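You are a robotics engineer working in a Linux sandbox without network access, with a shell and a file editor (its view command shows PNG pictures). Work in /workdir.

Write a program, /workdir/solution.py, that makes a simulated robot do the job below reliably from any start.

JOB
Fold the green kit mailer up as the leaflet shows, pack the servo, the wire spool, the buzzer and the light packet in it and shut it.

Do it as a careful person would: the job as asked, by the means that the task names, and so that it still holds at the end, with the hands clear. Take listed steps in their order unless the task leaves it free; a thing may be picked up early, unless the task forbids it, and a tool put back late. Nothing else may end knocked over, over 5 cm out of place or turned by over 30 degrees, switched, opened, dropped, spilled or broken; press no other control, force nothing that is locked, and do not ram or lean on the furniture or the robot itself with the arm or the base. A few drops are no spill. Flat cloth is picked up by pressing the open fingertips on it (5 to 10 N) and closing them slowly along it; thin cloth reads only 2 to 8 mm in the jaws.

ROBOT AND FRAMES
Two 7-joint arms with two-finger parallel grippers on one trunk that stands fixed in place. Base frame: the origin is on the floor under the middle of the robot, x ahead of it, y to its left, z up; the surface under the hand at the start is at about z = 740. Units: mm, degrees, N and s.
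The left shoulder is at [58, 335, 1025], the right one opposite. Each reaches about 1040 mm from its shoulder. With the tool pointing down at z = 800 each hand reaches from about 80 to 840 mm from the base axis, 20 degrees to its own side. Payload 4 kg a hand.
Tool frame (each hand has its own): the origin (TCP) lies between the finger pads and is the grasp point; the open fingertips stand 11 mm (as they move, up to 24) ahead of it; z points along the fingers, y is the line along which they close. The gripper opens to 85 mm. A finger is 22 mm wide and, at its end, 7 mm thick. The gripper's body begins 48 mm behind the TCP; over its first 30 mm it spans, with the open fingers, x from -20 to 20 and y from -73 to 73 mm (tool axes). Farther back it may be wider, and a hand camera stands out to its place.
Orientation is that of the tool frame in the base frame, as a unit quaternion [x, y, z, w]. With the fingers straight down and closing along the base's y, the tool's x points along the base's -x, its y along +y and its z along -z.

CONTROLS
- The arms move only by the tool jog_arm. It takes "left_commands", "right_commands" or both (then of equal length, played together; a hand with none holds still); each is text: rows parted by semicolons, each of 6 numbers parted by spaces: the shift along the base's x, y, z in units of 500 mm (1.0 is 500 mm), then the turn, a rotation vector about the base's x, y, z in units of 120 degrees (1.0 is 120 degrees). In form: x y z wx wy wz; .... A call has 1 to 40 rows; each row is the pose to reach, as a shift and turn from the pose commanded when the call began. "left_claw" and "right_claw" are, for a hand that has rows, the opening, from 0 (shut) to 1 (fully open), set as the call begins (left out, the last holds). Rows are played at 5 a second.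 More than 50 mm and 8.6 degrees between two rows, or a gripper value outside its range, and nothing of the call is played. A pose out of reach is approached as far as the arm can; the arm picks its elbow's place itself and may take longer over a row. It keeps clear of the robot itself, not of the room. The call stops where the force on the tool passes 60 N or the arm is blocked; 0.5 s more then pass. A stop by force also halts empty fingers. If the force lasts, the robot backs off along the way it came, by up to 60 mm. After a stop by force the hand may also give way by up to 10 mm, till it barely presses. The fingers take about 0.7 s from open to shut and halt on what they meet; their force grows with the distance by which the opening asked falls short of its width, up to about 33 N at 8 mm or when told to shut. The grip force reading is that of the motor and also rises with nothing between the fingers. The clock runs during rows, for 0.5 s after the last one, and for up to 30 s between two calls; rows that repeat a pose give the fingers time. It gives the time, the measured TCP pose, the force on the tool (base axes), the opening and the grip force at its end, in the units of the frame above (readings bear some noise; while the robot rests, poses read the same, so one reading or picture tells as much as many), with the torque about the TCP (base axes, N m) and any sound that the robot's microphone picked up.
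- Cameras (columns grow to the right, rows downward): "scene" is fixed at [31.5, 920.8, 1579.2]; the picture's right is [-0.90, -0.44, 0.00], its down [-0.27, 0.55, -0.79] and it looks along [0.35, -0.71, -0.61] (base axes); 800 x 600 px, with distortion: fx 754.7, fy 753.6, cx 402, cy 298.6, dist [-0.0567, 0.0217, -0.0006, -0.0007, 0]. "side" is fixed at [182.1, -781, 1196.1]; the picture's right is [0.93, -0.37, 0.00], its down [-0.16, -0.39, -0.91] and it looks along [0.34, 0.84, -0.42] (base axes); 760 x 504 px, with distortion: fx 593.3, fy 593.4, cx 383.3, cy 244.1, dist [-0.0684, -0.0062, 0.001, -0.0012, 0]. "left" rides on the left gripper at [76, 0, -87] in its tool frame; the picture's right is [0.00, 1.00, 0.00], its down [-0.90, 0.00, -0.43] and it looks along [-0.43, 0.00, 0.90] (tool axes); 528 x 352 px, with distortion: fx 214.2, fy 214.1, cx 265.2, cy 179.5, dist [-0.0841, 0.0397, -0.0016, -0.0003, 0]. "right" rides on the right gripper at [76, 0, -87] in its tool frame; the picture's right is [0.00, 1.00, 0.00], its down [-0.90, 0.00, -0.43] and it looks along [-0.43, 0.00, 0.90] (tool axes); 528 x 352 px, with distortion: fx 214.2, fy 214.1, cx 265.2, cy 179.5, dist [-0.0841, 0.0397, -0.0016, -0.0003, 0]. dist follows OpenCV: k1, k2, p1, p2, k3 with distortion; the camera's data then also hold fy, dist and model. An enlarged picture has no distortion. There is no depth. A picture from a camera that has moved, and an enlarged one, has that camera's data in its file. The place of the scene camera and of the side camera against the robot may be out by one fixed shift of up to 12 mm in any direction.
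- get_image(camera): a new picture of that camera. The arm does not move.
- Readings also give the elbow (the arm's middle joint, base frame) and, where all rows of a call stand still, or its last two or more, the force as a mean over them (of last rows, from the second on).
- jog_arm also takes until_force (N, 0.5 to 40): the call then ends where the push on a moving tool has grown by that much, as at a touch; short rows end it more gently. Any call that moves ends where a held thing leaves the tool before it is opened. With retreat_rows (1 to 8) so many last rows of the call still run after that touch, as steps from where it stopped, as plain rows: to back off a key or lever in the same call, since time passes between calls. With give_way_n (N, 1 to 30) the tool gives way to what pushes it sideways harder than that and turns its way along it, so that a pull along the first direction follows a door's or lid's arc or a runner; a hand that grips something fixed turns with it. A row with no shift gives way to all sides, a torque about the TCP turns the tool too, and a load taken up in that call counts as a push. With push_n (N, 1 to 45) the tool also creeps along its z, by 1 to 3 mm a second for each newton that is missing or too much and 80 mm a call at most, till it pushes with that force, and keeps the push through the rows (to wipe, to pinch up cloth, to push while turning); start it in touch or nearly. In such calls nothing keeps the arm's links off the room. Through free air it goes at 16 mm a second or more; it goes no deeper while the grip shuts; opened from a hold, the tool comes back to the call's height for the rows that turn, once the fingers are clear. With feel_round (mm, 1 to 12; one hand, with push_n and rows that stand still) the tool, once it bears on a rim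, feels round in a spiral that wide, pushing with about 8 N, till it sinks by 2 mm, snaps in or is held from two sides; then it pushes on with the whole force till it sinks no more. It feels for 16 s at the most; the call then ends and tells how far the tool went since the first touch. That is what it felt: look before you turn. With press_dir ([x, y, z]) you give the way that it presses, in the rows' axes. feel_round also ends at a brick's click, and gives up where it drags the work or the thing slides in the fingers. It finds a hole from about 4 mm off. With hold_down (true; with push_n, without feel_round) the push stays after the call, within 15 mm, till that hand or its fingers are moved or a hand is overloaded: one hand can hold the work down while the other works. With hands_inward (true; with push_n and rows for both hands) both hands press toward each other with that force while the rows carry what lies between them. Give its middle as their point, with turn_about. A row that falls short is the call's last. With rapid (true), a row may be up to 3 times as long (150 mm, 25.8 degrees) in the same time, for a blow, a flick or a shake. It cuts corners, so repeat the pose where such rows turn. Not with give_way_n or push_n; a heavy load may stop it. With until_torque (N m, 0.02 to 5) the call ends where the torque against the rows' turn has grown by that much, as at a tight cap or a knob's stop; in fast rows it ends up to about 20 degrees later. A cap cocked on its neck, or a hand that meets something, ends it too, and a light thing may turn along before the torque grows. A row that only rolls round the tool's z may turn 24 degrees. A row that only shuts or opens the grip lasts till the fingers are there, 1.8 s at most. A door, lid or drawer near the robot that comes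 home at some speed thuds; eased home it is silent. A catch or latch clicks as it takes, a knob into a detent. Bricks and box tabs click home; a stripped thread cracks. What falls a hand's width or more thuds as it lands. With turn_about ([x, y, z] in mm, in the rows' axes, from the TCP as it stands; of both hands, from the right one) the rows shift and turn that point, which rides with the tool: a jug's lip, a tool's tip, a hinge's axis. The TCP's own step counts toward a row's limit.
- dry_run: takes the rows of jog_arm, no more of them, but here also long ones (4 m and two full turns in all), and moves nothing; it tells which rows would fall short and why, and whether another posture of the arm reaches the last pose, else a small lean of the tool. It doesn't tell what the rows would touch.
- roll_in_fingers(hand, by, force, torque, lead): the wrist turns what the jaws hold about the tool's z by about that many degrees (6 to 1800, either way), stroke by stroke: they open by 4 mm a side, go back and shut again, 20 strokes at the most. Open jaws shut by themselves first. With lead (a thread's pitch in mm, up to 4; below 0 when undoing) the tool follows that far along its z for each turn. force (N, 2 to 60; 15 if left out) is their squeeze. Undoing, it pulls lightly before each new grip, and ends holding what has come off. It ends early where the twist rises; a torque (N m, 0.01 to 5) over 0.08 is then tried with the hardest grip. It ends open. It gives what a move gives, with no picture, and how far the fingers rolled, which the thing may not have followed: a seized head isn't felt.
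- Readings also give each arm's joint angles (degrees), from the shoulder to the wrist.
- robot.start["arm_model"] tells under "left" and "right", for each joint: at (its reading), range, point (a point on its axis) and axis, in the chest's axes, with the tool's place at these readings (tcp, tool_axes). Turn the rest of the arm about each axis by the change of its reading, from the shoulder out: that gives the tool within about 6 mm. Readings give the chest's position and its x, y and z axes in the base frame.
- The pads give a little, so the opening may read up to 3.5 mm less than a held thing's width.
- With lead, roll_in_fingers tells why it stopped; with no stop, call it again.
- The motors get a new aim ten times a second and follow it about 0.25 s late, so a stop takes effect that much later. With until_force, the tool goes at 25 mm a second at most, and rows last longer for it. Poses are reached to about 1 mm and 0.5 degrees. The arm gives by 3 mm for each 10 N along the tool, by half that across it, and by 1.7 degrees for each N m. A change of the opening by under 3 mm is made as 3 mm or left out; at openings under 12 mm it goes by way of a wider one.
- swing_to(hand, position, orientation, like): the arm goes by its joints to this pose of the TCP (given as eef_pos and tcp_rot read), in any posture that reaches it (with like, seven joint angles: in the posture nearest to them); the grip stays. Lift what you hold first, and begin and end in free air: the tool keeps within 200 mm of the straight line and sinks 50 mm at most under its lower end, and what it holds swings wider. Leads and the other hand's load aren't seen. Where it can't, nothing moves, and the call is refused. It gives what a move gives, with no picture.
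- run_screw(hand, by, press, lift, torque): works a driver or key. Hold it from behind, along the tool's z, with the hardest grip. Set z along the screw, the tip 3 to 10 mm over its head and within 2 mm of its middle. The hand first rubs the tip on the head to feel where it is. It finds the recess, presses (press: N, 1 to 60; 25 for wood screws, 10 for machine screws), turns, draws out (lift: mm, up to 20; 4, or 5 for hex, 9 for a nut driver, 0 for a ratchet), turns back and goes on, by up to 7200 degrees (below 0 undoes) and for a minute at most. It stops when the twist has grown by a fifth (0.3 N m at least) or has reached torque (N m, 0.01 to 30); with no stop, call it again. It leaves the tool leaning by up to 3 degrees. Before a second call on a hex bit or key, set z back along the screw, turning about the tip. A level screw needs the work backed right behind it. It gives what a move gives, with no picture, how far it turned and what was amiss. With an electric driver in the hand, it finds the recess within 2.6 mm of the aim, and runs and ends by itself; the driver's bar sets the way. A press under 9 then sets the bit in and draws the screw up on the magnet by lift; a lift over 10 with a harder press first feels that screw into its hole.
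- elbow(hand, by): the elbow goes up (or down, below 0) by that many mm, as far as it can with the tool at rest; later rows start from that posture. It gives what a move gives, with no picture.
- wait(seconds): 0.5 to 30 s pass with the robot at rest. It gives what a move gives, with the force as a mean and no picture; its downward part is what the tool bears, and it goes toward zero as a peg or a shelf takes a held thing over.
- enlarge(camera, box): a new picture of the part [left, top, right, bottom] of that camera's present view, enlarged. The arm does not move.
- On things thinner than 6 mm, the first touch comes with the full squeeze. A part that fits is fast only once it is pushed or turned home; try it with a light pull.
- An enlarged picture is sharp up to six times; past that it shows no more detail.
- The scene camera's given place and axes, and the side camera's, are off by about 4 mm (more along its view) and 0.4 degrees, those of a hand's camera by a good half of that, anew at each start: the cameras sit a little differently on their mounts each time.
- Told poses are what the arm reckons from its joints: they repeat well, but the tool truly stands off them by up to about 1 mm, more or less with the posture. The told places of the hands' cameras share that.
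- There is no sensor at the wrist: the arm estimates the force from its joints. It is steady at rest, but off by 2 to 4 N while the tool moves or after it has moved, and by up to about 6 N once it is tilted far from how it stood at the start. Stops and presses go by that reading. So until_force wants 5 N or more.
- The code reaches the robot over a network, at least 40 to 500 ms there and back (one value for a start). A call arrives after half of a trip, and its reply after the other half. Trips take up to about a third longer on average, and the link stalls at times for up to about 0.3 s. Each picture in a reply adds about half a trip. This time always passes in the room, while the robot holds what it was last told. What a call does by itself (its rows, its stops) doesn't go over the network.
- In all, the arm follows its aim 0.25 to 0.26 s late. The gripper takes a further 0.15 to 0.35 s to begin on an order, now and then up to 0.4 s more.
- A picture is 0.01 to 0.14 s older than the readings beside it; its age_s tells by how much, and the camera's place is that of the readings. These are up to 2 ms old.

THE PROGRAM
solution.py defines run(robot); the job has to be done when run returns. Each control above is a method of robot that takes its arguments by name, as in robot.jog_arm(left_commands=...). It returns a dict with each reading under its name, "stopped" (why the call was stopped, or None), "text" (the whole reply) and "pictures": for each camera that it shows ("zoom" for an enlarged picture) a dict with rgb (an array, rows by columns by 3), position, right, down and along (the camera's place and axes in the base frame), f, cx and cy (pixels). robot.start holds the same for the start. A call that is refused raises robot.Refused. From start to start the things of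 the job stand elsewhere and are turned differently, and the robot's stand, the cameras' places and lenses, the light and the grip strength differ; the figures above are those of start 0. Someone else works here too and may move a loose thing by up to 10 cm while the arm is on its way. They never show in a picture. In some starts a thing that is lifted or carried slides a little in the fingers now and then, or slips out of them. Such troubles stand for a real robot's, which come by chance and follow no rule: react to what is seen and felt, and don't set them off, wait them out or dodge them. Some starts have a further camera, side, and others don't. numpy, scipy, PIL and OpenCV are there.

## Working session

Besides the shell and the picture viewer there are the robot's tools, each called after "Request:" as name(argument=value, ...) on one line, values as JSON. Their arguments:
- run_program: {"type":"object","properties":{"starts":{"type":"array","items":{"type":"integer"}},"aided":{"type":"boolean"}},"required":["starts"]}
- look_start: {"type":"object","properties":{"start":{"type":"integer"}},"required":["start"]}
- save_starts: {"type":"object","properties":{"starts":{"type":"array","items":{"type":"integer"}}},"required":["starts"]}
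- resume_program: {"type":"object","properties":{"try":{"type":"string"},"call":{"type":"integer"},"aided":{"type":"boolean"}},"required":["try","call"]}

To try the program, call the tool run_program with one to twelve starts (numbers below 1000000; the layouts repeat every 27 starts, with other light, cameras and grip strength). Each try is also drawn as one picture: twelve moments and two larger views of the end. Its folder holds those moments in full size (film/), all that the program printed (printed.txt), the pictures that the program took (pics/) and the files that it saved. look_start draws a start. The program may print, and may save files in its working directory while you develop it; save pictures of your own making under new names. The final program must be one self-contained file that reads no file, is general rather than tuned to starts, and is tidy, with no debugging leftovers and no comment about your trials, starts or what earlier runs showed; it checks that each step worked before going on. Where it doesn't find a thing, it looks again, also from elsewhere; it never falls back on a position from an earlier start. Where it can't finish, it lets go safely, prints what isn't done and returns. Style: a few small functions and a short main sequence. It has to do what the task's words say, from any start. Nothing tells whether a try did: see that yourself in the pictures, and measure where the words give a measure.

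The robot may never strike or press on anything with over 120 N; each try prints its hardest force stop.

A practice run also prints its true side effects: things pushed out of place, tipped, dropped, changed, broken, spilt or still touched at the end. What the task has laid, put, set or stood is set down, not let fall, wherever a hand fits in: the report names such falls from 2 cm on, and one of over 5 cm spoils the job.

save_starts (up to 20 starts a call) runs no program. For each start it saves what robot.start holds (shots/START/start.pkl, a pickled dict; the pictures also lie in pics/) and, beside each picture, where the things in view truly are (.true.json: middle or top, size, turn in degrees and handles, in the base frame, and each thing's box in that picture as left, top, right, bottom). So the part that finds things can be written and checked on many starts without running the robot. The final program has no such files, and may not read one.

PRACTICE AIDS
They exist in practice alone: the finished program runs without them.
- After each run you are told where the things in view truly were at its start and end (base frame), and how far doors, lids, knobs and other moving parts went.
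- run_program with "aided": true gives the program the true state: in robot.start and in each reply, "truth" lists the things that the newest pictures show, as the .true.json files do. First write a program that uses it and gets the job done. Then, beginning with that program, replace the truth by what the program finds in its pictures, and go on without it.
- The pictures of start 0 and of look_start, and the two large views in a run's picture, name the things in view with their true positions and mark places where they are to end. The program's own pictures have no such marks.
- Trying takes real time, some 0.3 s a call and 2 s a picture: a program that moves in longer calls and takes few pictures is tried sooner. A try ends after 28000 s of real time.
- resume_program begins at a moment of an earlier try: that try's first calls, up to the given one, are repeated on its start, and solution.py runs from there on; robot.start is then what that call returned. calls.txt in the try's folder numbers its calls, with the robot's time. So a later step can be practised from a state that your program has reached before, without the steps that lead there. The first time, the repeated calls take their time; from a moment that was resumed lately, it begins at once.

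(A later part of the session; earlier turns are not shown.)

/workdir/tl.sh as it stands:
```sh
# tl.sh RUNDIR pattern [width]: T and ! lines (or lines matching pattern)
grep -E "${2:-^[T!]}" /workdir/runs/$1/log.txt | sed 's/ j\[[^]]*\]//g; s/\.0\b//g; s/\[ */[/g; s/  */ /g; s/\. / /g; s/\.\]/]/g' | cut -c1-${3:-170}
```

Request:
run_program(starts=[4,7,9,2,3,5,1,10], aided=true)

```text
start 4: the program ran to its end; ended at 926 s after 427 calls; force stops 0; side effects: none; picture: runs/066_start4/film.png
truly, at the start (base frame, mm): green kit mailer middle [327.0, 8.0, 741.0], turned -84.0 degrees; servo middle [617.0, 330.0, 749.0], turned -37.0 degrees; green kit mailer inside top [331.0, 8.0, 743.0], turned -84.0 degrees; wire spool middle [484.0, 236.0, 750.0], turned -162.0 degrees; buzzer middle [580.0, -191.0, 748.0], turned -55.0 degrees; light packet middle [456.0, -225.0, 749.0], turned 168.0 degrees; green kit mailer right back ear middle [426.0, -102.0, 741.0], turned to 0.0 degrees (shut 90.0, open 0.0); green kit mailer right inner wall middle [349.0, -190.0, 741.0], turned to 0.0 degrees (shut 90.0, open 0.0); green kit mailer right wall top middle [345.0, -156.0, 741.0], turned to 0.0 degrees (shut 90.0, open 0.0); green kit mailer right outer wall middle [341.0, -121.0, 741.0], turned to -0.0 degrees (shut 90.0, open 0.0); green kit mailer right lid wing middle [513.0, -82.0, 741.0], turned to 0.0 degrees (shut 90.0, open 0.0); green kit mailer left lid wing middle [488.0, 137.0, 741.0], turned to 0.0 degrees (shut 90.0, open 0.0); green kit mailer left back ear middle [400.0, 137.0, 741.0], turned to 0.0 degrees (shut 90.0, open 0.0); green kit mailer right front ear middle [254.0, -121.0, 741.0], turned to -0.0 degrees (shut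 90.0, open 0.0); green kit mailer back wall middle [414.0, 18.0, 741.0], turned to -0.0 degrees (shut 90.0, open 0.0); green kit mailer left inner wall middle [305.0, 206.0, 741.0], turned to 0.0 degrees (shut 90.0, open 0.0)
truly, at the end (base frame, mm): green kit mailer middle [451.0, -12.0, 741.0], turned -89.0 degrees; servo middle [480.0, -48.0, 752.0], turned -91.0 degrees; green kit mailer inside top [455.0, -12.0, 743.0], turned -89.0 degrees; wire spool middle [478.0, 16.0, 753.0], turned -162.0 degrees; buzzer middle [429.0, 34.0, 751.0], turned -54.0 degrees; light packet middle [427.0, -35.0, 752.0], turned -90.0 degrees; green kit mailer right wall top middle [452.0, -107.0, 805.0], turned to 87.8 degrees (shut 90.0, open 0.0); green kit mailer left wall top middle [450.0, 83.0, 804.0], turned to 92.9 degrees (shut 90.0, open 0.0); green kit mailer right outer wall middle [452.0, -111.0, 773.0], turned to 89.6 degrees (shut 90.0, open 0.0); green kit mailer left outer wall middle [450.0, 86.0, 773.0], turned to 89.6 degrees (shut 90.0, open 0.0); green kit mailer right front ear middle [420.0, -108.0, 772.0], turned to 89.5 degrees (shut 90.0, open 0.0); green kit mailer right inner wall middle [452.0, -104.0, 774.0], turned to 91.5 degrees (shut 90.0, open 0.0); green kit mailer left front ear middle [418.0, 83.0, 772.0], turned to 89.5 degrees (shut 90.0, open 0.0); green kit mailer right lid wing middle [453.0, -99.0, 779.0], turned to 90.5 degrees (shut 90.0, open 0.0); green kit mailer left inner wall middle [450.0, 79.0, 773.0], turned to 86.4 degrees (shut 90.0, open 0.0); green kit mailer left lid wing middle [451.0, 75.0, 779.0], turned to 90.5 degrees (shut 90.0, open 0.0)
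truly, parts that move: green kit mailer right back ear turns from 90 (shut) to 0 (open) degrees: 0 at the start, -69.5 to 142.8 on the way, 89.5 at the end; green kit mailer right inner wall turns from 90 (shut) to 0 (open) degrees: 0 at the start, 0 to 110.8 on the way, 91.5 at the end; green kit mailer right wall top turns from 90 (shut) to 0 (open) degrees: 0 at the start, -0.4 to 89.9 on the way, 87.8 at the end; green kit mailer right outer wall turns from 90 (shut) to 0 (open) degrees: -0 at the start, -0.1 to 90.4 on the way, 89.6 at the end; green kit mailer right lid wing turns from 90 (shut) to 0 (open) degrees: 0 at the start, -0.1 to 157.5 on the way, 90.5 at the end; green kit mailer left lid wing turns from 90 (shut) to 0 (open) degrees: 0 at the start, 0 to 157.9 on the way, 90.5 at the end; green kit mailer left back ear turns from 90 (shut) to 0 (open) degrees: 0 at the start, -69.5 to 144 on the way, 90 at the end; green kit mailer right front ear turns from 90 (shut) to 0 (open) degrees: -0 at the start, -52.2 to 144.9 on the way, 89.5 at the end
Trouble: a panel could not be lifted off the table
Trouble: forced
The mailer is folded, packed and shut.

start 7: the program ran to its end; ended at 956 s after 428 calls; force stops 0; side effects: none; picture: runs/066_start7/film.png
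truly, at the start (base frame, mm): green kit mailer middle [362.0, 75.0, 741.0], turned -94.0 degrees; servo middle [482.0, 383.0, 749.0], turned -99.0 degrees; green kit mailer inside top [366.0, 74.0, 743.0], turned -94.0 degrees; wire spool middle [525.0, 263.0, 750.0], turned 125.0 degrees; buzzer middle [394.0, -276.0, 748.0], turned -99.0 degrees; light packet middle [525.0, -252.0, 749.0], turned 5.0 degrees; green kit mailer right lid wing middle [529.0, -46.0, 741.0], turned to 0.0 degrees (shut 90.0, open 0.0); green kit mailer right back ear middle [441.0, -51.0, 741.0], turned to 0.0 degrees (shut 90.0, open 0.0); green kit mailer right inner wall middle [349.0, -124.0, 741.0], turned to 0.0 degrees (shut 90.0, open 0.0); green kit mailer right wall top middle [351.0, -90.0, 741.0], turned to 0.0 degrees (shut 90.0, open 0.0); green kit mailer right outer wall middle [354.0, -55.0, 741.0], turned to -0.0 degrees (shut 90.0, open 0.0); green kit mailer left lid wing middle [543.0, 174.0, 741.0], turned to 0.0 degrees (shut 90.0, open 0.0); green kit mailer left inner wall middle [374.0, 273.0, 741.0], turned to 0.0 degrees (shut 90.0, open 0.0); green kit mailer left back ear middle [456.0, 189.0, 741.0], turned to 0.0 degrees (shut 90.0, open 0.0); green kit mailer lid middle [536.0, 64.0, 741.0], turned to -0.0 degrees (shut 90.0, open 0.0); green kit mailer left wall top middle [372.0, 239.0, 741.0], turned to 0.0 degrees (shut 90.0, open 0.0)
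truly, at the end (base frame, mm): green kit mailer middle [451.0, 3.0, 741.0], turned -88.0 degrees; servo middle [478.0, -31.0, 752.0], turned -89.0 degrees; green kit mailer inside top [455.0, 4.0, 743.0], turned -88.0 degrees; wire spool middle [478.0, 34.0, 753.0], turned 125.0 degrees; buzzer middle [428.0, 51.0, 751.0], turned -99.0 degrees; light packet middle [430.0, -20.0, 752.0], turned 91.0 degrees; green kit mailer left wall top middle [448.0, 99.0, 804.0], turned to 93.9 degrees (shut 90.0, open 0.0); green kit mailer right wall top middle [453.0, -92.0, 805.0], turned to 87.8 degrees (shut 90.0, open 0.0); green kit mailer left outer wall middle [448.0, 102.0, 773.0], turned to 89.6 degrees (shut 90.0, open 0.0); green kit mailer right outer wall middle [454.0, -95.0, 773.0], turned to 89.6 degrees (shut 90.0, open 0.0); green kit mailer left front ear middle [416.0, 98.0, 772.0], turned to 89.5 degrees (shut 90.0, open 0.0); green kit mailer left lid wing middle [449.0, 90.0, 779.0], turned to 90.2 degrees (shut 90.0, open 0.0); green kit mailer left inner wall middle [448.0, 95.0, 773.0], turned to 85.5 degrees (shut 90.0, open 0.0); green kit mailer right front ear middle [422.0, -92.0, 772.0], turned to 89.5 degrees (shut 90.0, open 0.0); green kit mailer right inner wall middle [453.0, -88.0, 774.0], turned to 91.5 degrees (shut 90.0, open 0.0); green kit mailer left back ear middle [479.0, 99.0, 771.0], turned to 89.5 degrees (shut 90.0, open 0.0)
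truly, parts that move: green kit mailer right lid wing turns from 90 (shut) to 0 (open) degrees: 0 at the start, 0 to 158.6 on the way, 91.3 at the end; green kit mailer right back ear turns from 90 (shut) to 0 (open) degrees: 0 at the start, -71.9 to 142.5 on the way, 89.5 at the end; green kit mailer right inner wall turns from 90 (shut) to 0 (open) degrees: 0 at the start, 0 to 110.4 on the way, 91.5 at the end; green kit mailer right wall top turns from 90 (shut) to 0 (open) degrees: 0 at the start, -0.5 to 90.9 on the way, 87.8 at the end; green kit mailer right outer wall turns from 90 (shut) to 0 (open) degrees: -0 at the start, -0.1 to 90.4 on the way, 89.6 at the end; green kit mailer left lid wing turns from 90 (shut) to 0 (open) degrees: 0 at the start, 0 to 156 on the way, 90.2 at the end; green kit mailer left inner wall turns from 90 (shut) to 0 (open) degrees: 0 at the start, 0 to 107.7 on the way, 85.5 at the end; green kit mailer left back ear turns from 90 (shut) to 0 (open) degrees: 0 at the start, -71.9 to 142.8 on the way, 89.5 at the end
Trouble: a panel could not be lifted off the table
Trouble: forced
The mailer is folded, packed and shut.

start 9: the program ran to its end; ended at 1146 s after 445 calls; force stops 0; side effects: none; picture: runs/066_start9/film.png
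truly, at the start (base frame, mm): green kit mailer middle [452.0, -45.0, 741.0], turned -65.0 degrees; servo middle [556.0, 279.0, 749.0], turned -121.0 degrees; green kit mailer inside top [456.0, -44.0, 743.0], turned -65.0 degrees; wire spool middle [466.0, 256.0, 750.0], turned 56.0 degrees; buzzer middle [662.0, -185.0, 748.0], turned 149.0 degrees; light packet middle [395.0, -298.0, 749.0], turned 77.0 degrees; green kit mailer left lid wing middle [564.0, 128.0, 741.0], turned to 0.0 degrees (shut 90.0, open 0.0); green kit mailer left back ear middle [480.0, 100.0, 741.0], turned to 0.0 degrees (shut 90.0, open 0.0); green kit mailer left wall top middle [383.0, 104.0, 741.0], turned to 0.0 degrees (shut 90.0, open 0.0); green kit mailer left inner wall middle [368.0, 135.0, 741.0], turned to 0.0 degrees (shut 90.0, open 0.0); green kit mailer left outer wall middle [397.0, 72.0, 741.0], turned to -0.0 degrees (shut 90.0, open 0.0); green kit mailer lid middle [610.0, 28.0, 741.0], turned to -0.0 degrees (shut 90.0, open 0.0); green kit mailer back wall middle [532.0, -8.0, 741.0], turned to -0.0 degrees (shut 90.0, open 0.0); green kit mailer right front ear middle [424.0, -191.0, 741.0], turned to -0.0 degrees (shut 90.0, open 0.0); green kit mailer tuck flap middle [685.0, 63.0, 741.0], turned to -0.0 degrees (shut 90.0, open 0.0); green kit mailer right outer wall middle [507.0, -163.0, 741.0], turned to -0.0 degrees (shut 90.0, open 0.0)
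truly, at the end (base frame, mm): green kit mailer middle [450.0, -3.0, 741.0], turned -89.0 degrees; servo middle [475.0, -35.0, 752.0], turned -89.0 degrees; green kit mailer inside top [454.0, -3.0, 743.0], turned -89.0 degrees; wire spool middle [476.0, 29.0, 753.0], turned 57.0 degrees; buzzer middle [425.0, 44.0, 751.0], turned 153.0 degrees; light packet middle [426.0, -26.0, 752.0], turned 91.0 degrees; green kit mailer right wall top middle [451.0, -98.0, 805.0], turned to 86.3 degrees (shut 90.0, open 0.0); green kit mailer left wall top middle [448.0, 92.0, 804.0], turned to 92.9 degrees (shut 90.0, open 0.0); green kit mailer left outer wall middle [448.0, 96.0, 773.0], turned to 89.6 degrees (shut 90.0, open 0.0); green kit mailer right outer wall middle [451.0, -101.0, 773.0], turned to 89.6 degrees (shut 90.0, open 0.0); green kit mailer right front ear middle [419.0, -98.0, 772.0], turned to 89.5 degrees (shut 90.0, open 0.0); green kit mailer left front ear middle [416.0, 92.0, 772.0], turned to 89.5 degrees (shut 90.0, open 0.0); green kit mailer right inner wall middle [451.0, -94.0, 774.0], turned to 93.0 degrees (shut 90.0, open 0.0); green kit mailer left inner wall middle [448.0, 89.0, 773.0], turned to 86.5 degrees (shut 90.0, open 0.0); green kit mailer left lid wing middle [449.0, 84.0, 779.0], turned to 90.9 degrees (shut 90.0, open 0.0); green kit mailer right lid wing middle [452.0, -89.0, 779.0], turned to 92.4 degrees (shut 90.0, open 0.0)
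truly, parts that move: green kit mailer left lid wing turns from 90 (shut) to 0 (open) degrees: 0 at the start, 0 to 156.8 on the way, 90.9 at the end; green kit mailer left back ear turns from 90 (shut) to 0 (open) degrees: 0 at the start, -68.8 to 144.3 on the way, 90 at the end; green kit mailer left wall top turns from 90 (shut) to 0 (open) degrees: 0 at the start, -0.5 to 99.3 on the way, 92.9 at the end; green kit mailer left inner wall turns from 90 (shut) to 0 (open) degrees: 0 at the start, 0 to 108.2 on the way, 86.5 at the end; green kit mailer left outer wall turns from 90 (shut) to 0 (open) degrees: -0 at the start, -0.1 to 90.4 on the way, 89.6 at the end; green kit mailer lid turns from 90 (shut) to 0 (open) degrees: -0 at the start, -12.1 to 91.3 on the way, 91.3 at the end; green kit mailer back wall turns from 90 (shut) to 0 (open) degrees: -0 at the start, -0 to 159.5 on the way, 91.1 at the end; green kit mailer right front ear turns from 90 (shut) to 0 (open) degrees: -0 at the start, -54.2 to 145.1 on the way, 89.5 at the end
Trouble: a panel could not be lifted off the table
Trouble: the buzzer has moved
Trouble: forced
The mailer is folded, packed and shut.

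start 2: the program ran to its end; ended at 978 s after 437 calls; force stops 0; side effects: none; picture: runs/066_start2/film.png
truly, at the start (base frame, mm): green kit mailer middle [413.0, 53.0, 741.0], turned -94.0 degrees; servo middle [568.0, 396.0, 749.0], turned -136.0 degrees; green kit mailer inside top [417.0, 53.0, 743.0], turned -94.0 degrees; wire spool middle [555.0, 276.0, 750.0], turned 125.0 degrees; buzzer middle [602.0, -167.0, 748.0], turned 133.0 degrees; light packet middle [415.0, -247.0, 749.0], turned -45.0 degrees; green kit mailer left inner wall middle [426.0, 252.0, 741.0], turned to 0.0 degrees (shut 90.0, open 0.0); green kit mailer left wall top middle [423.0, 217.0, 741.0], turned to 0.0 degrees (shut 90.0, open 0.0); green kit mailer left outer wall middle [421.0, 183.0, 741.0], turned to -0.0 degrees (shut 90.0, open 0.0); green kit mailer left back ear middle [507.0, 167.0, 741.0], turned to 0.0 degrees (shut 90.0, open 0.0); green kit mailer right back ear middle [492.0, -72.0, 741.0], turned to 0.0 degrees (shut 90.0, open 0.0); green kit mailer right inner wall middle [401.0, -146.0, 741.0], turned to 0.0 degrees (shut 90.0, open 0.0); green kit mailer right wall top middle [403.0, -112.0, 741.0], turned to 0.0 degrees (shut 90.0, open 0.0); green kit mailer right lid wing middle [581.0, -68.0, 741.0], turned to 0.0 degrees (shut 90.0, open 0.0); green kit mailer right outer wall middle [405.0, -77.0, 741.0], turned to -0.0 degrees (shut 90.0, open 0.0); green kit mailer left front ear middle [334.0, 178.0, 741.0], turned to -0.0 degrees (shut 90.0, open 0.0)
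truly, at the end (base frame, mm): green kit mailer middle [450.0, -8.0, 741.0], turned -90.0 degrees; servo middle [478.0, -41.0, 752.0], turned 94.0 degrees; green kit mailer inside top [454.0, -8.0, 743.0], turned -90.0 degrees; wire spool middle [476.0, 21.0, 753.0], turned 125.0 degrees; buzzer middle [426.0, 39.0, 751.0], turned 134.0 degrees; light packet middle [426.0, -30.0, 752.0], turned 89.0 degrees; green kit mailer right wall top middle [450.0, -103.0, 805.0], turned to 79.5 degrees (shut 90.0, open 0.0); green kit mailer left wall top middle [449.0, 88.0, 804.0], turned to 94.4 degrees (shut 90.0, open 0.0); green kit mailer right outer wall middle [450.0, -106.0, 773.0], turned to 89.7 degrees (shut 90.0, open 0.0); green kit mailer left outer wall middle [449.0, 91.0, 773.0], turned to 89.6 degrees (shut 90.0, open 0.0); green kit mailer right inner wall middle [450.0, -99.0, 775.0], turned to 99.7 degrees (shut 90.0, open 0.0); green kit mailer right front ear middle [418.0, -103.0, 772.0], turned to 89.5 degrees (shut 90.0, open 0.0); green kit mailer right lid wing middle [451.0, -94.0, 779.0], turned to 91.9 degrees (shut 90.0, open 0.0); green kit mailer right back ear middle [480.0, -103.0, 771.0], turned to 89.5 degrees (shut 90.0, open 0.0); green kit mailer left front ear middle [418.0, 87.0, 772.0], turned to 89.5 degrees (shut 90.0, open 0.0); green kit mailer left lid wing middle [450.0, 79.0, 779.0], turned to 90.3 degrees (shut 90.0, open 0.0)
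truly, parts that move: green kit mailer left inner wall turns from 90 (shut) to 0 (open) degrees: 0 at the start, 0 to 109.7 on the way, 85.9 at the end; green kit mailer left wall top turns from 90 (shut) to 0 (open) degrees: 0 at the start, -0.5 to 99.2 on the way, 94.4 at the end; green kit mailer left outer wall turns from 90 (shut) to 0 (open) degrees: -0 at the start, -0.1 to 90.4 on the way, 89.6 at the end; green kit mailer left back ear turns from 90 (shut) to 0 (open) degrees: 0 at the start, -60.5 to 140.9 on the way, 89.5 at the end; green kit mailer right back ear turns from 90 (shut) to 0 (open) degrees: 0 at the start, -60.5 to 142.5 on the way, 89.5 at the end; green kit mailer right inner wall turns from 90 (shut) to 0 (open) degrees: 0 at the start, 0 to 111.6 on the way, 99.7 at the end; green kit mailer right wall top turns from 90 (shut) to 0 (open) degrees: 0 at the start, -0.4 to 83.4 on the way, 79.5 at the end; green kit mailer right lid wing turns from 90 (shut) to 0 (open) degrees: 0 at the start, -0.3 to 160.4 on the way, 91.9 at the end
Trouble: a panel could not be lifted off the table
Trouble: the tuck flap has landed on the front wall
The mailer is folded, packed and shut.

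start 3: the program ran to its end; ended at 665 s after 261 calls; force stops 1, the hardest at 60 N; side effects: kit mailer right side is still touched; kit mailer right inner is still touched; picture: runs/066_start3/film.png
truly, at the start (base frame, mm): green kit mailer middle [353.0, -69.0, 741.0], turned -78.0 degrees; servo middle [443.0, 199.0, 749.0], turned 46.0 degrees; green kit mailer inside top [357.0, -68.0, 743.0], turned -78.0 degrees; wire spool middle [573.0, 167.0, 750.0], turned -162.0 degrees; buzzer middle [468.0, -345.0, 748.0], turned -88.0 degrees; light packet middle [287.0, -415.0, 749.0], turned 111.0 degrees; green kit mailer left back ear middle [412.0, 67.0, 741.0], turned to 0.0 degrees (shut 90.0, open 0.0); green kit mailer left lid wing middle [500.0, 76.0, 741.0], turned to 0.0 degrees (shut 90.0, open 0.0); green kit mailer right inner wall middle [395.0, -263.0, 741.0], turned to 0.0 degrees (shut 90.0, open 0.0); green kit mailer right wall top middle [388.0, -230.0, 741.0], turned to 0.0 degrees (shut 90.0, open 0.0); green kit mailer left wall top middle [318.0, 92.0, 741.0], turned to 0.0 degrees (shut 90.0, open 0.0); green kit mailer left outer wall middle [325.0, 58.0, 741.0], turned to -0.0 degrees (shut 90.0, open 0.0); green kit mailer left inner wall middle [310.0, 126.0, 741.0], turned to 0.0 degrees (shut 90.0, open 0.0); green kit mailer right back ear middle [463.0, -167.0, 741.0], turned to 0.0 degrees (shut 90.0, open 0.0); green kit mailer back wall middle [439.0, -50.0, 741.0], turned to -0.0 degrees (shut 90.0, open 0.0); green kit mailer lid middle [523.0, -32.0, 741.0], turned to -0.0 degrees (shut 90.0, open 0.0)
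truly, at the end (base frame, mm): green kit mailer middle [429.0, -163.0, 878.0], turned -86.0 degrees; servo middle [558.0, 436.0, 749.0], turned -91.0 degrees; green kit mailer inside top [433.0, -163.0, 878.0], turned -86.0 degrees; wire spool middle [651.0, 356.0, 750.0], turned -162.0 degrees; buzzer middle [468.0, -345.0, 748.0], turned -88.0 degrees; light packet middle [530.0, -435.0, 749.0], turned 90.0 degrees; green kit mailer right wall top middle [449.0, -266.0, 927.0], turned to 64.8 degrees (shut 90.0, open 0.0); green kit mailer right outer wall middle [442.0, -265.0, 895.0], turned to 88.0 degrees (shut 90.0, open 0.0); green kit mailer right inner wall middle [442.0, -247.0, 904.0], turned to 90.1 degrees (shut 90.0, open 0.0); green kit mailer right front ear middle [409.0, -264.0, 903.0], turned to 89.2 degrees (shut 90.0, open 0.0); green kit mailer right back ear middle [476.0, -257.0, 890.0], turned to 89.2 degrees (shut 90.0, open 0.0); green kit mailer right lid wing middle [526.0, -279.0, 965.0], turned to 0.0 degrees (shut 90.0, open 0.0); green kit mailer front wall middle [377.0, -172.0, 919.0], turned to 84.5 degrees (shut 90.0, open 0.0); green kit mailer back wall middle [493.0, -161.0, 897.0], turned to 84.6 degrees (shut 90.0, open 0.0); green kit mailer lid middle [518.0, -170.0, 979.0], turned to 0.4 degrees (shut 90.0, open 0.0); green kit mailer tuck flap middle [542.0, -179.0, 1058.0], turned to -0.0 degrees (shut 90.0, open 0.0)
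truly, parts that move: green kit mailer left back ear turns from 90 (shut) to 0 (open) degrees: 0 at the start, -71.6 to 144.8 on the way, 83.1 at the end; green kit mailer left lid wing turns from 90 (shut) to 0 (open) degrees: 0 at the start, 0 to 0.1 on the way, 0 at the end; green kit mailer right inner wall turns from 90 (shut) to 0 (open) degrees: 0 at the start, 0 to 111.1 on the way, 90.1 at the end; green kit mailer right wall top turns from 90 (shut) to 0 (open) degrees: 0 at the start, -0.3 to 92.7 on the way, 64.8 at the end; green kit mailer left wall top turns from 90 (shut) to 0 (open) degrees: 0 at the start, -0.6 to 31.2 on the way, 12.4 at the end; green kit mailer left outer wall turns from 90 (shut) to 0 (open) degrees: -0 at the start, -0.1 to 43.8 on the way, 43.2 at the end; green kit mailer left inner wall turns from 90 (shut) to 0 (open) degrees: 0 at the start, 0 to 24.3 on the way, 8.9 at the end; green kit mailer right back ear turns from 90 (shut) to 0 (open) degrees: 0 at the start, -71.6 to 144.3 on the way, 89.2 at the end
Trouble: a panel could not be lifted off the table
Trouble: the hand was stopped: stopped in row 5 (left hand): the force on the tool passed its limit at 60 N (the readings are from after the stop); the commanded pose is now the measured one
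Trouble: the mailer is not seen
Trouble: the mailer is not seen
Trouble: the mailer is not seen
Trouble: the mailer is not seen
Trouble: the mailer is not seen
Not done: roll the right side in; roll the left side in; pack the servo; pack the wire spool; pack the buzzer; pack the light packet; bend the left wing; bend the right wing; bend the tuck flap; shut the lid

start 5: the program ran to its end; ended at 803 s after 361 calls; force stops 0; side effects: none; picture: runs/066_start5/film.png
truly, at the start (base frame, mm): green kit mailer middle [406.0, 92.0, 741.0], turned -73.0 degrees; servo middle [579.0, 380.0, 749.0], turned -178.0 degrees; green kit mailer inside top [409.0, 93.0, 743.0], turned -73.0 degrees; wire spool middle [644.0, 305.0, 750.0], turned 148.0 degrees; buzzer middle [618.0, -76.0, 748.0], turned 148.0 degrees; light packet middle [495.0, -228.0, 749.0], turned -58.0 degrees; green kit mailer right inner wall middle [464.0, -98.0, 741.0], turned to 0.0 degrees (shut 90.0, open 0.0); green kit mailer right wall top middle [454.0, -66.0, 741.0], turned to 0.0 degrees (shut 90.0, open 0.0); green kit mailer right outer wall middle [443.0, -32.0, 741.0], turned to -0.0 degrees (shut 90.0, open 0.0); green kit mailer right back ear middle [523.0, 3.0, 741.0], turned to 0.0 degrees (shut 90.0, open 0.0); green kit mailer right front ear middle [358.0, -48.0, 741.0], turned to -0.0 degrees (shut 90.0, open 0.0); green kit mailer right lid wing middle [605.0, 38.0, 741.0], turned to 0.0 degrees (shut 90.0, open 0.0); green kit mailer left lid wing middle [541.0, 249.0, 741.0], turned to 0.0 degrees (shut 90.0, open 0.0); green kit mailer left back ear middle [453.0, 232.0, 741.0], turned to 0.0 degrees (shut 90.0, open 0.0); green kit mailer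 left inner wall middle [348.0, 283.0, 741.0], turned to 0.0 degrees (shut 90.0, open 0.0); green kit mailer left wall top middle [357.0, 250.0, 741.0], turned to 0.0 degrees (shut 90.0, open 0.0)
truly, at the end (base frame, mm): green kit mailer middle [453.0, -3.0, 741.0], turned -89.0 degrees; servo middle [482.0, -37.0, 752.0], turned 95.0 degrees; green kit mailer inside top [457.0, -3.0, 743.0], turned -89.0 degrees; wire spool middle [481.0, 25.0, 753.0], turned 148.0 degrees; buzzer middle [647.0, -403.0, 760.0], turned -178.0 degrees; light packet middle [528.0, -356.0, 749.0], turned 89.0 degrees; green kit mailer left lid wing middle [509.0, 108.0, 860.0], turned to 0.1 degrees (shut 90.0, open 0.0); green kit mailer right lid wing middle [513.0, -113.0, 860.0], turned to 0.1 degrees (shut 90.0, open 0.0); green kit mailer left wall top middle [452.0, 92.0, 804.0], turned to 93.3 degrees (shut 90.0, open 0.0); green kit mailer right wall top middle [455.0, -99.0, 805.0], turned to 86.9 degrees (shut 90.0, open 0.0); green kit mailer left outer wall middle [452.0, 95.0, 773.0], turned to 89.6 degrees (shut 90.0, open 0.0); green kit mailer right outer wall middle [455.0, -102.0, 773.0], turned to 89.6 degrees (shut 90.0, open 0.0); green kit mailer left front ear middle [420.0, 91.0, 772.0], turned to 89.5 degrees (shut 90.0, open 0.0); green kit mailer right front ear middle [423.0, -99.0, 772.0], turned to 89.5 degrees (shut 90.0, open 0.0); green kit mailer left inner wall middle [452.0, 88.0, 773.0], turned to 86.1 degrees (shut 90.0, open 0.0); green kit mailer right inner wall middle [455.0, -95.0, 774.0], turned to 92.5 degrees (shut 90.0, open 0.0)
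truly, parts that move: green kit mailer right inner wall turns from 90 (shut) to 0 (open) degrees: 0 at the start, 0 to 111.2 on the way, 92.5 at the end; green kit mailer right wall top turns from 90 (shut) to 0 (open) degrees: 0 at the start, -0.3 to 89.8 on the way, 86.9 at the end; green kit mailer right outer wall turns from 90 (shut) to 0 (open) degrees: -0 at the start, -0.1 to 90.4 on the way, 89.6 at the end; green kit mailer right back ear turns from 90 (shut) to 0 (open) degrees: 0 at the start, -70.8 to 142.2 on the way, 89.5 at the end; green kit mailer right front ear turns from 90 (shut) to 0 (open) degrees: -0 at the start, -52.4 to 145.9 on the way, 89.5 at the end; green kit mailer right lid wing turns from 90 (shut) to 0 (open) degrees: 0 at the start, 0 to 9.6 on the way, 0.1 at the end; green kit mailer left lid wing turns from 90 (shut) to 0 (open) degrees: 0 at the start, 0 to 0.3 on the way, 0.1 at the end; green kit mailer left back ear turns from 90 (shut) to 0 (open) degrees: 0 at the start, -70.8 to 144.4 on the way, 89.5 at the end
Trouble: a panel could not be lifted off the table
Trouble: the fingers missed the buzzer
Trouble: the fingers missed the buzzer
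Trouble: the fingers missed the buzzer
Trouble: the fingers missed the buzzer
Trouble: the fingers missed the buzzer
Trouble: the fingers missed the buzzer
Not done: pack the buzzer; pack the light packet; bend the left wing; bend the right wing; bend the tuck flap; shut the lid

start 1: the program ran to its end; ended at 934 s after 413 calls; force stops 0; side effects: none; picture: runs/066_start1/film.png
truly, at the start (base frame, mm): green kit mailer middle [321.0, -24.0, 741.0], turned -64.0 degrees; servo middle [312.0, 317.0, 749.0], turned 172.0 degrees; green kit mailer inside top [325.0, -22.0, 743.0], turned -64.0 degrees; wire spool middle [492.0, 276.0, 750.0], turned -35.0 degrees; buzzer middle [459.0, -379.0, 748.0], turned -138.0 degrees; light packet middle [334.0, -411.0, 749.0], turned 178.0 degrees; green kit mailer tuck flap middle [553.0, 87.0, 741.0], turned to -0.0 degrees (shut 90.0, open 0.0); green kit mailer lid middle [479.0, 51.0, 741.0], turned to -0.0 degrees (shut 90.0, open 0.0); green kit mailer left lid wing middle [431.0, 151.0, 741.0], turned to 0.0 degrees (shut 90.0, open 0.0); green kit mailer right inner wall middle [407.0, -204.0, 741.0], turned to 0.0 degrees (shut 90.0, open 0.0); green kit mailer right wall top middle [393.0, -173.0, 741.0], turned to 0.0 degrees (shut 90.0, open 0.0); green kit mailer right lid wing middle [527.0, -48.0, 741.0], turned to 0.0 degrees (shut 90.0, open 0.0); green kit mailer back wall middle [401.0, 14.0, 741.0], turned to -0.0 degrees (shut 90.0, open 0.0); green kit mailer left back ear middle [348.0, 121.0, 741.0], turned to 0.0 degrees (shut 90.0, open 0.0); green kit mailer right outer wall middle [377.0, -141.0, 741.0], turned to -0.0 degrees (shut 90.0, open 0.0); leaflet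 middle [751.0, -74.0, 873.0], turned -96.0 degrees
truly, at the end (base frame, mm): green kit mailer middle [438.0, -7.0, 741.0], turned -90.0 degrees; servo middle [466.0, -43.0, 752.0], turned 91.0 degrees; green kit mailer inside top [442.0, -7.0, 743.0], turned -90.0 degrees; wire spool middle [466.0, 21.0, 753.0], turned -34.0 degrees; buzzer middle [418.0, 39.0, 751.0], turned -137.0 degrees; light packet middle [415.0, -30.0, 752.0], turned -91.0 degrees; green kit mailer left wall top middle [438.0, 88.0, 804.0], turned to 94.1 degrees (shut 90.0, open 0.0); green kit mailer left lid wing middle [435.0, 79.0, 817.0], turned to 91.9 degrees (shut 90.0, open 0.0); green kit mailer right wall top middle [437.0, -103.0, 805.0], turned to 86.8 degrees (shut 90.0, open 0.0); green kit mailer right lid wing middle [434.0, -93.0, 817.0], turned to 93.3 degrees (shut 90.0, open 0.0); green kit mailer left outer wall middle [438.0, 91.0, 773.0], turned to 89.6 degrees (shut 90.0, open 0.0); green kit mailer right outer wall middle [437.0, -106.0, 773.0], turned to 89.6 degrees (shut 90.0, open 0.0); green kit mailer left front ear middle [407.0, 88.0, 771.0], turned to 89.5 degrees (shut 90.0, open 0.0); green kit mailer left inner wall middle [438.0, 84.0, 773.0], turned to 85.3 degrees (shut 90.0, open 0.0); green kit mailer right front ear middle [406.0, -102.0, 771.0], turned to 89.5 degrees (shut 90.0, open 0.0); green kit mailer right inner wall middle [437.0, -99.0, 774.0], turned to 92.6 degrees (shut 90.0, open 0.0)
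truly, parts that move: green kit mailer tuck flap turns from 90 (shut) to 0 (open) degrees: -0 at the start, -0.7 to 91.5 on the way, 41.6 at the end; green kit mailer lid turns from 90 (shut) to 0 (open) degrees: -0 at the start, -11.2 to 86.9 on the way, 54 at the end; green kit mailer left lid wing turns from 90 (shut) to 0 (open) degrees: 0 at the start, 0 to 158.7 on the way, 91.9 at the end; green kit mailer right inner wall turns from 90 (shut) to 0 (open) degrees: 0 at the start, 0 to 108.9 on the way, 92.6 at the end; green kit mailer right wall top turns from 90 (shut) to 0 (open) degrees: 0 at the start, -0.4 to 90.3 on the way, 86.8 at the end; green kit mailer right lid wing turns from 90 (shut) to 0 (open) degrees: 0 at the start, -0.1 to 161.2 on the way, 93.3 at the end; green kit mailer back wall turns from 90 (shut) to 0 (open) degrees: -0 at the start, -0 to 158.6 on the way, 89.1 at the end; green kit mailer left back ear turns from 90 (shut) to 0 (open) degrees: 0 at the start, -65.7 to 144 on the way, 89.5 at the end
Trouble: a panel could not be lifted off the table
The mailer is folded, packed and shut.

start 10: the program ran to its end; ended at 1029 s after 431 calls; force stops 0; side effects: none; picture: runs/066_start10/film.png
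truly, at the start (base frame, mm): green kit mailer middle [435.0, 109.0, 741.0], turned -83.0 degrees; servo middle [545.0, 367.0, 749.0], turned -69.0 degrees; green kit mailer inside top [439.0, 109.0, 743.0], turned -83.0 degrees; wire spool middle [637.0, 439.0, 750.0], turned 120.0 degrees; buzzer middle [600.0, -153.0, 748.0], turned 13.0 degrees; light packet middle [700.0, -192.0, 749.0], turned -94.0 degrees; green kit mailer right inner wall middle [458.0, -89.0, 741.0], turned to 0.0 degrees (shut 90.0, open 0.0); green kit mailer right back ear middle [534.0, 0.0, 741.0], turned to 0.0 degrees (shut 90.0, open 0.0); green kit mailer right wall top middle [454.0, -55.0, 741.0], turned to 0.0 degrees (shut 90.0, open 0.0); green kit mailer right outer wall middle [450.0, -20.0, 741.0], turned to -0.0 degrees (shut 90.0, open 0.0); green kit mailer right lid wing middle [621.0, 20.0, 741.0], turned to 0.0 degrees (shut 90.0, open 0.0); green kit mailer left inner wall middle [412.0, 307.0, 741.0], turned to 0.0 degrees (shut 90.0, open 0.0); green kit mailer left wall top middle [416.0, 273.0, 741.0], turned to 0.0 degrees (shut 90.0, open 0.0); green kit mailer left outer wall middle [420.0, 238.0, 741.0], turned to -0.0 degrees (shut 90.0, open 0.0); green kit mailer left back ear middle [507.0, 238.0, 741.0], turned to 0.0 degrees (shut 90.0, open 0.0); green kit mailer right front ear middle [362.0, -20.0, 741.0], turned to -0.0 degrees (shut 90.0, open 0.0)
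truly, at the end (base frame, mm): green kit mailer middle [450.0, -7.0, 741.0], turned -89.0 degrees; servo middle [476.0, -39.0, 752.0], turned -92.0 degrees; green kit mailer inside top [454.0, -7.0, 743.0], turned -89.0 degrees; wire spool middle [475.0, 23.0, 753.0], turned 121.0 degrees; buzzer middle [426.0, 41.0, 751.0], turned 9.0 degrees; light packet middle [425.0, -29.0, 752.0], turned -89.0 degrees; green kit mailer left wall top middle [449.0, 89.0, 804.0], turned to 93.2 degrees (shut 90.0, open 0.0); green kit mailer right wall top middle [451.0, -102.0, 805.0], turned to 81.0 degrees (shut 90.0, open 0.0); green kit mailer left outer wall middle [449.0, 92.0, 773.0], turned to 89.6 degrees (shut 90.0, open 0.0); green kit mailer right outer wall middle [451.0, -105.0, 773.0], turned to 89.6 degrees (shut 90.0, open 0.0); green kit mailer left front ear middle [417.0, 88.0, 772.0], turned to 89.5 degrees (shut 90.0, open 0.0); green kit mailer left inner wall middle [449.0, 85.0, 773.0], turned to 86.2 degrees (shut 90.0, open 0.0); green kit mailer right front ear middle [419.0, -102.0, 772.0], turned to 89.5 degrees (shut 90.0, open 0.0); green kit mailer left lid wing middle [450.0, 80.0, 779.0], turned to 91.1 degrees (shut 90.0, open 0.0); green kit mailer right inner wall middle [451.0, -98.0, 775.0], turned to 98.3 degrees (shut 90.0, open 0.0); green kit mailer left back ear middle [480.0, 89.0, 771.0], turned to 89.5 degrees (shut 90.0, open 0.0)
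truly, parts that move: green kit mailer right inner wall turns from 90 (shut) to 0 (open) degrees: 0 at the start, 0 to 111.4 on the way, 98.3 at the end; green kit mailer right back ear turns from 90 (shut) to 0 (open) degrees: 0 at the start, -58.7 to 140.5 on the way, 89.5 at the end; green kit mailer right wall top turns from 90 (shut) to 0 (open) degrees: 0 at the start, -0.3 to 85.7 on the way, 81 at the end; green kit mailer right outer wall turns from 90 (shut) to 0 (open) degrees: -0 at the start, -0.1 to 90.4 on the way, 89.6 at the end; green kit mailer right lid wing turns from 90 (shut) to 0 (open) degrees: 0 at the start, 0 to 160.3 on the way, 93.5 at the end; green kit mailer left inner wall turns from 90 (shut) to 0 (open) degrees: 0 at the start, 0 to 111 on the way, 86.2 at the end; green kit mailer left wall top turns from 90 (shut) to 0 (open) degrees: 0 at the start, -0.6 to 98.7 on the way, 93.2 at the end; green kit mailer left outer wall turns from 90 (shut) to 0 (open) degrees: -0 at the start, -0.1 to 90.4 on the way, 89.6 at the end
Trouble: a panel could not be lifted off the table
The mailer is folded, packed and shut.
```

```bash
cd /workdir; ./tl.sh 066_start3 "." 175 | awk '/roll the right side in/{f=1} f' | sed -E 's/; (FW|BW) -?[0-9]+//g' | head -48; ./tl.sh 066_start3 "." 175 | awk '/raise the right side/{f=1} /roll the right side in/{f=0} f' | grep -E "^[VT!]| press | work_side"
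```

```text
S 565 call 223 roll the right side in
 568 roll r 0.2 206.9 61.3 -0 45 -8 F[-1 1 2] e[-0.7 -0.6 -0.4] g62
 572 roll r 0.1 74.3 64.8 -0 45 -8 F[-2 2 2] e[-0.8 0.2 0.3] g62
 573 roll r 0.4 74.2 56.9 -0 37 -8 F[-3 1 4] e[-0.3 -0.5 -0.1] g58
 575 roll r -0 75.6 50.1 0 28 -8 F[-2 1 4] e[-0.6 0 -0 ] g52
 576 roll r 0.2 77 41.9 -0 18 -8 F[-2 0 5] e[-0.3 -0.2 -0.2] g48
 577 roll r 0.4 78.8 36.1 -0 8 -8 F[0 1 2] e[0 -0.5 0.7] g40
 579 roll r -0.8 81.7 28.7 -0 2 -8 F[-2 -1 1] e[-1 -0.7 -0.2] g36
 581 roll r 0 85 24.9 -0 0 -8 F[1 -2 1] e[-0.1 -0.5 0.1] g30
 582 roll r 0.1 88.7 24.6 -0 0 -8 F[-1 -4 -1] e[0 -0.8 -0.8] g22
! 584 roll r 1 98 28.1 0 0 -8 F[-1 -2 1] e[0 0 0] g9 stopped in row 5 (left hand): the force on the tool passed its limit at 60 N (the readings are from after the stop); the c
! 584 TROUBLE roll_side the hand was stopped: stopped in row 5 (left hand): the force on the tool passed its limit at 60 N (the readings are from after the stop); the commande
 586 retreat l -7.3 49.4 5.3 270 12 -0 F[-1 -2 1] e[0 -0.6 0.2] g14
 588 retreat l -8.3 71.4 112.7 270 12 -0 F[0 -1 0] e[-0.2 -0.5 -0.2] g14
 596 park l -10.1 254.2 159.5 0 35 -0 F[0 0 -1] e[-0.1 -0.8 -0.5] g14
 598 retreat r 0.9 96.7 28.4 0 1 -8 F[0 -1 0] e[0.1 -0.3 0.3] g23
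 600 retreat r -14.8 98.7 136.5 0 1 -8 F[0 0 -2] e[0.1 0.3 -0.7] g24
 602 park r -9.1 254.9 160.5 0 35 -0 F[-2 1 -1] e[0.9 -0.1 0.5] g24
V 602 s045 q0.14 (442.7 -13.6 3.4) err(13.7 149.4 -1.6) FW82 BW86 L-0 TF-1 LFE83 LBE84 LOW44 LWT12 LIW8 RFE84[89] RBE84[89] ROW41[88] RWT12[65] RIW8[90]
! 602 TROUBLE roll_side the mailer is not seen
 611 park l -10.2 255.3 160.3 -0 35 0 F[1 0 -1] e[-0.2 0.3 0.3] g14
 612 park r -10.3 255.3 158.8 0 35 -0 F[-1 2 0] e[-0.3 0.3 -1.2] g24
V 612 s047 q0.14 (440.8 -4.9 3.4) err(12.8 158.1 -1.6) FW82 BW85 L-1 TF-1 LFE83 LBE84 LOW44 LWT12 LIW8 RFE84[89] RBE84[89] ROW44[88] RWT12[65] RIW8[90]
! 612 TROUBLE roll_side the mailer is not seen
 623 park l -9.9 255.1 160.1 -0 35 -0 F[1 0 0] e[0.1 0.1 0.1] g14
 624 park r -10.2 254.6 160.8 -0 35 0 F[-1 2 -1] e[-0.2 -0.4 0.8] g24
V 624 s049 q0.14 (439.4 -4.1 3.8) err(12.4 157.9 -1.2) FW82 BW85 L-1 TF-1 LFE83 LBE84 LOW44 LWT12 LIW8 RFE84[89] RBE84[89] ROW44[88] RWT12[65] RIW8[90]
! 624 TROUBLE roll_side the mailer is not seen
 636 park l -10.1 254.9 160.1 -0 35 0 F[2 0 0] e[-0.1 -0.1 0.1] g14
 637 park r -9.7 255 159.6 0 35 -0 F[-2 1 1] e[0.3 -0 -0.4] g24
V 637 s051 q0.14 (441.5 -8.7 3.4) err(12.5 154.3 -0.6) FW82 BW86 L-0 TF-1 LFE83 LBE84 LOW44 LWT12 LIW8 RFE84[89] RBE84[89] ROW44[88] RWT12[65] RIW8[90]
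! 637 TROUBLE roll_side the mailer is not seen
 648 park l -10 255 160.1 -0 35 0 F[2 0 0] e[-0 -0 0.1] g14
 650 park r -9.7 254.8 160.4 -0 35 0 F[-2 1 1] e[0.3 -0.2 0.4] g24
V 650 s053 q0.14 (440.4 -9.5 3.7) err(12.4 153.5 -1.3) FW82 BW85 L-1 TF-1 LFE83 LBE84 LOW44 LWT12 LIW8 RFE84[89] RBE84[89] ROW44[88] RWT12[65] RIW8[90]
! 650 TROUBLE roll_side the mailer is not seen
 660 park l -10 255 160.1 -0 35 0 F[2 0 0] e[-0 -0 0.1] g14
 662 park r -9.8 255 160.3 -0 35 0 F[-1 0 0] e[0.2 -0 0.3] g24
 663 park r -9.6 255.1 160.1 0 35 -0 F[-1 0 0] e[0.4 0.1 0.1] g24
 665 park l -10 255 160.1 -0 35 0 F[2 1 0] e[-0 -0 0.1] g14
V 520 s041 q0.79 (452.6 0.7 -0.5) err(-0.4 -0.3 0.5) FW84 BW86 L0 TF-1 LFE83 LBE84 LOW44 LWT12 LIW9 RFE84 RBE84
 537 press l -8.8 50.2 4.3 270 11 -0 F[-6 5 28] e[0.2 1.8 13.3] g0
V 537 s042 q0.89 (453.3 -0.6 -0.6) err(0.3 -1.6 0.4) FW84 BW86 L0 TF-1 LFE83 LBE84 LOW44 LWT12 LIW9 RFE84 RBE84
T 548 pried : box 454 0 yaw -1; RIW 24; RWT 14; LFE 82; LBE 83; LOW 44; FW 83; RBE 82; RFE 83; BW 85
T 558 side : box 454 0 yaw -1; LFE 82; RIW 23; LBE 83; LOW 44; FW 83; BW 85; RWT 30; LWT 12
V 565 s043 q0.75 (454.5 -1.4 -0.8) err(0.5 -1.4 0.2) FW84 BW86 L-0 TF-1 LFE83 LBE84 LOW44 LWT12 LIW8 RFE84 RBE84 ROW45 RWT12 RIW8
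```

```bash
cd /workdir && ls runs/066_start3/film | tr '\n' ' '; grep -n "^! 584" runs/066_start3/log.txt | cut -c1-600; for s in 2 4 7; do ./tl.sh 066_start$s "." 140 | awk '/roll the right side in/{f=1} /roll the left/{f=0} f' | sed -E 's/; (FW|BW|L..) -?[0-9]+//g' | sed -n 9,17p; echo; done; grep -h " roll r " runs/066_start3/log.txt | tail -2; grep -h " press l " runs/066_start3/log.txt | tail -1
```

```text
00_0s.png 01_40s.png 02_74s.png 03_97s.png 04_124s.png 05_162s.png 06_216s.png 07_271s.png 08_344s.png 09_433s.png 10_548s.png 11_665s.png 255:! 584 roll r 1.0 98.0 28.1 0 0 -8 F[-1 -2  1] e[0. 0. 0.] g9 j[ 18  39 -22 111  37  31 112] stopped in row 5 (left hand): the force on the tool passed its limit at 60 N (the readings are from after the stop); the commanded pose is now the measured one
256:! 584 TROUBLE roll_side the hand was stopped: stopped in row 5 (left hand): the force on the tool passed its limit at 60 N (the readings are from after the stop); the commanded pose is now the measured one
 522 roll r -1.2 85.8 25.2 0 0 -8 F[0 -2 2] e[-1.3 0.3 0.4] g31
 523 roll r -1.5 89.1 25.1 0 0 -8 F[-1 -1 2] e[-1.6 -0.4 -0.3] g22
 524 roll r -0.7 96.4 27.1 -0 -0 -8 F[-2 2 5] e[-0.7 0.9 1.2] g9
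T 524 squeezed : box 453 -3 yaw 0; RWT 68; RIW 112; ROW 90; RFE 90; RBE 90
 526 roll r -0.7 96.2 26.9 -0 -0 -8 F[-9 7 37] e[-0.7 0.7 16 ] g9
 528 roll r 0.2 96.2 22.6 -0 -0 -8 F[-3 5 29] e[0.2 0.7 12.7] g9
T 528 dragged : box 453 -3 yaw 0; RIW 109; ROW 90; RWT 71; RFE 90; RBE 90
 530 roll r 0.5 96 19.7 -0 -0 -7 F[-2 5 24] e[0.5 0.5 9.8] g9
T 530 dragged : box 453 -3 yaw 0; RIW 107; ROW 90; RWT 73; RFE 90; RBE 90

 510 roll r 0.5 86.8 25.1 0 -0 -8 F[1 -3 1] e[0.3 1.3 0.3] g31
 511 roll r -0.2 89.8 25.6 -0 0 -8 F[1 -1 1] e[-0.3 0.3 0.2] g22
 512 roll r 0.2 97.3 27.7 -0 -0 -8 F[-2 1 5] e[0.2 1.8 1.8] g10
T 512 squeezed : box 456 -2 yaw 0; RWT 69; RIW 111; ROW 90; RFE 90; RBE 90
 514 roll r 0.3 97.2 27.5 -0 -0 -8 F[-7 6 36] e[0.3 1.7 16.6] g9
 516 roll r 1 96.9 23.8 -0 -0 -8 F[-1 5 33] e[1 1.4 13.9] g10
T 516 dragged : box 456 -2 yaw 0; RIW 107; ROW 90; RWT 73; RFE 90; RBE 90
 518 roll r 1.4 97.3 20.9 -0 -0 -7 F[-1 4 26] e[1.3 1.8 11 ] g10
T 518 dragged : box 456 -2 yaw 0; RIW 105; ROW 90; RWT 76; RFE 90; RBE 90

 538 roll r 0.1 85.1 25.6 0 0 -8 F[-1 -3 0] e[-0.1 -0.4 0.8] g30
 540 roll r -0.2 89 25.4 0 0 -8 F[-1 -3 -3] e[-0.3 -0.5 0 ] g23
 541 roll r 0.6 96.4 28 0 -0 -8 F[-1 0 2] e[0.5 0.9 2.1] g9
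T 541 squeezed : box 456 -3 yaw 0; RWT 70; RIW 110; ROW 90; RFE 90; RBE 90
 543 roll r 0.6 96.3 27.9 -0 -0 -8 F[-6 5 34] e[0.5 0.8 17 ] g9
! 545 roll r 1.6 96.4 23 -0 0 -8 F[-4 2 28] e[1.6 0.9 13.1] g9 heard: click, click
T 545 dragged : box 456 -3 yaw 0; RIW 99; ROW 90; RWT 81; RFE 90; RBE 90
 546 roll r 1.6 96.5 23.1 -0 0 -8 F[-2 -2 1] e[-0.1 0.1 0.1] g9
 548 roll r 2.1 96 23.3 0 0 -8 F[-2 0 -1] e[0.4 -0.4 0.3] g35

. 582 roll r 0.1 88.7 24.6 -0 0 -8 F[-1 -4 -1] e[ 0.  -0.8 -0.8] g22 j[ 20  39 -22 110  38  31 111]
! 584 roll r 1.0 98.0 28.1 0 0 -8 F[-1 -2  1] e[0. 0. 0.] g9 j[ 18  39 -22 111  37  31 112] stopped in row 5 (left hand): the force on the tool passed its limit at 60 N (the readings are from after the stop); the commanded pose is now the measured one
. 537 press l -8.8 50.2 4.3 270 11 -0 F[-6  5 28] e[ 0.2  1.8 13.3] g0 j[  20   42  -13  108   -4   25 -115]
```

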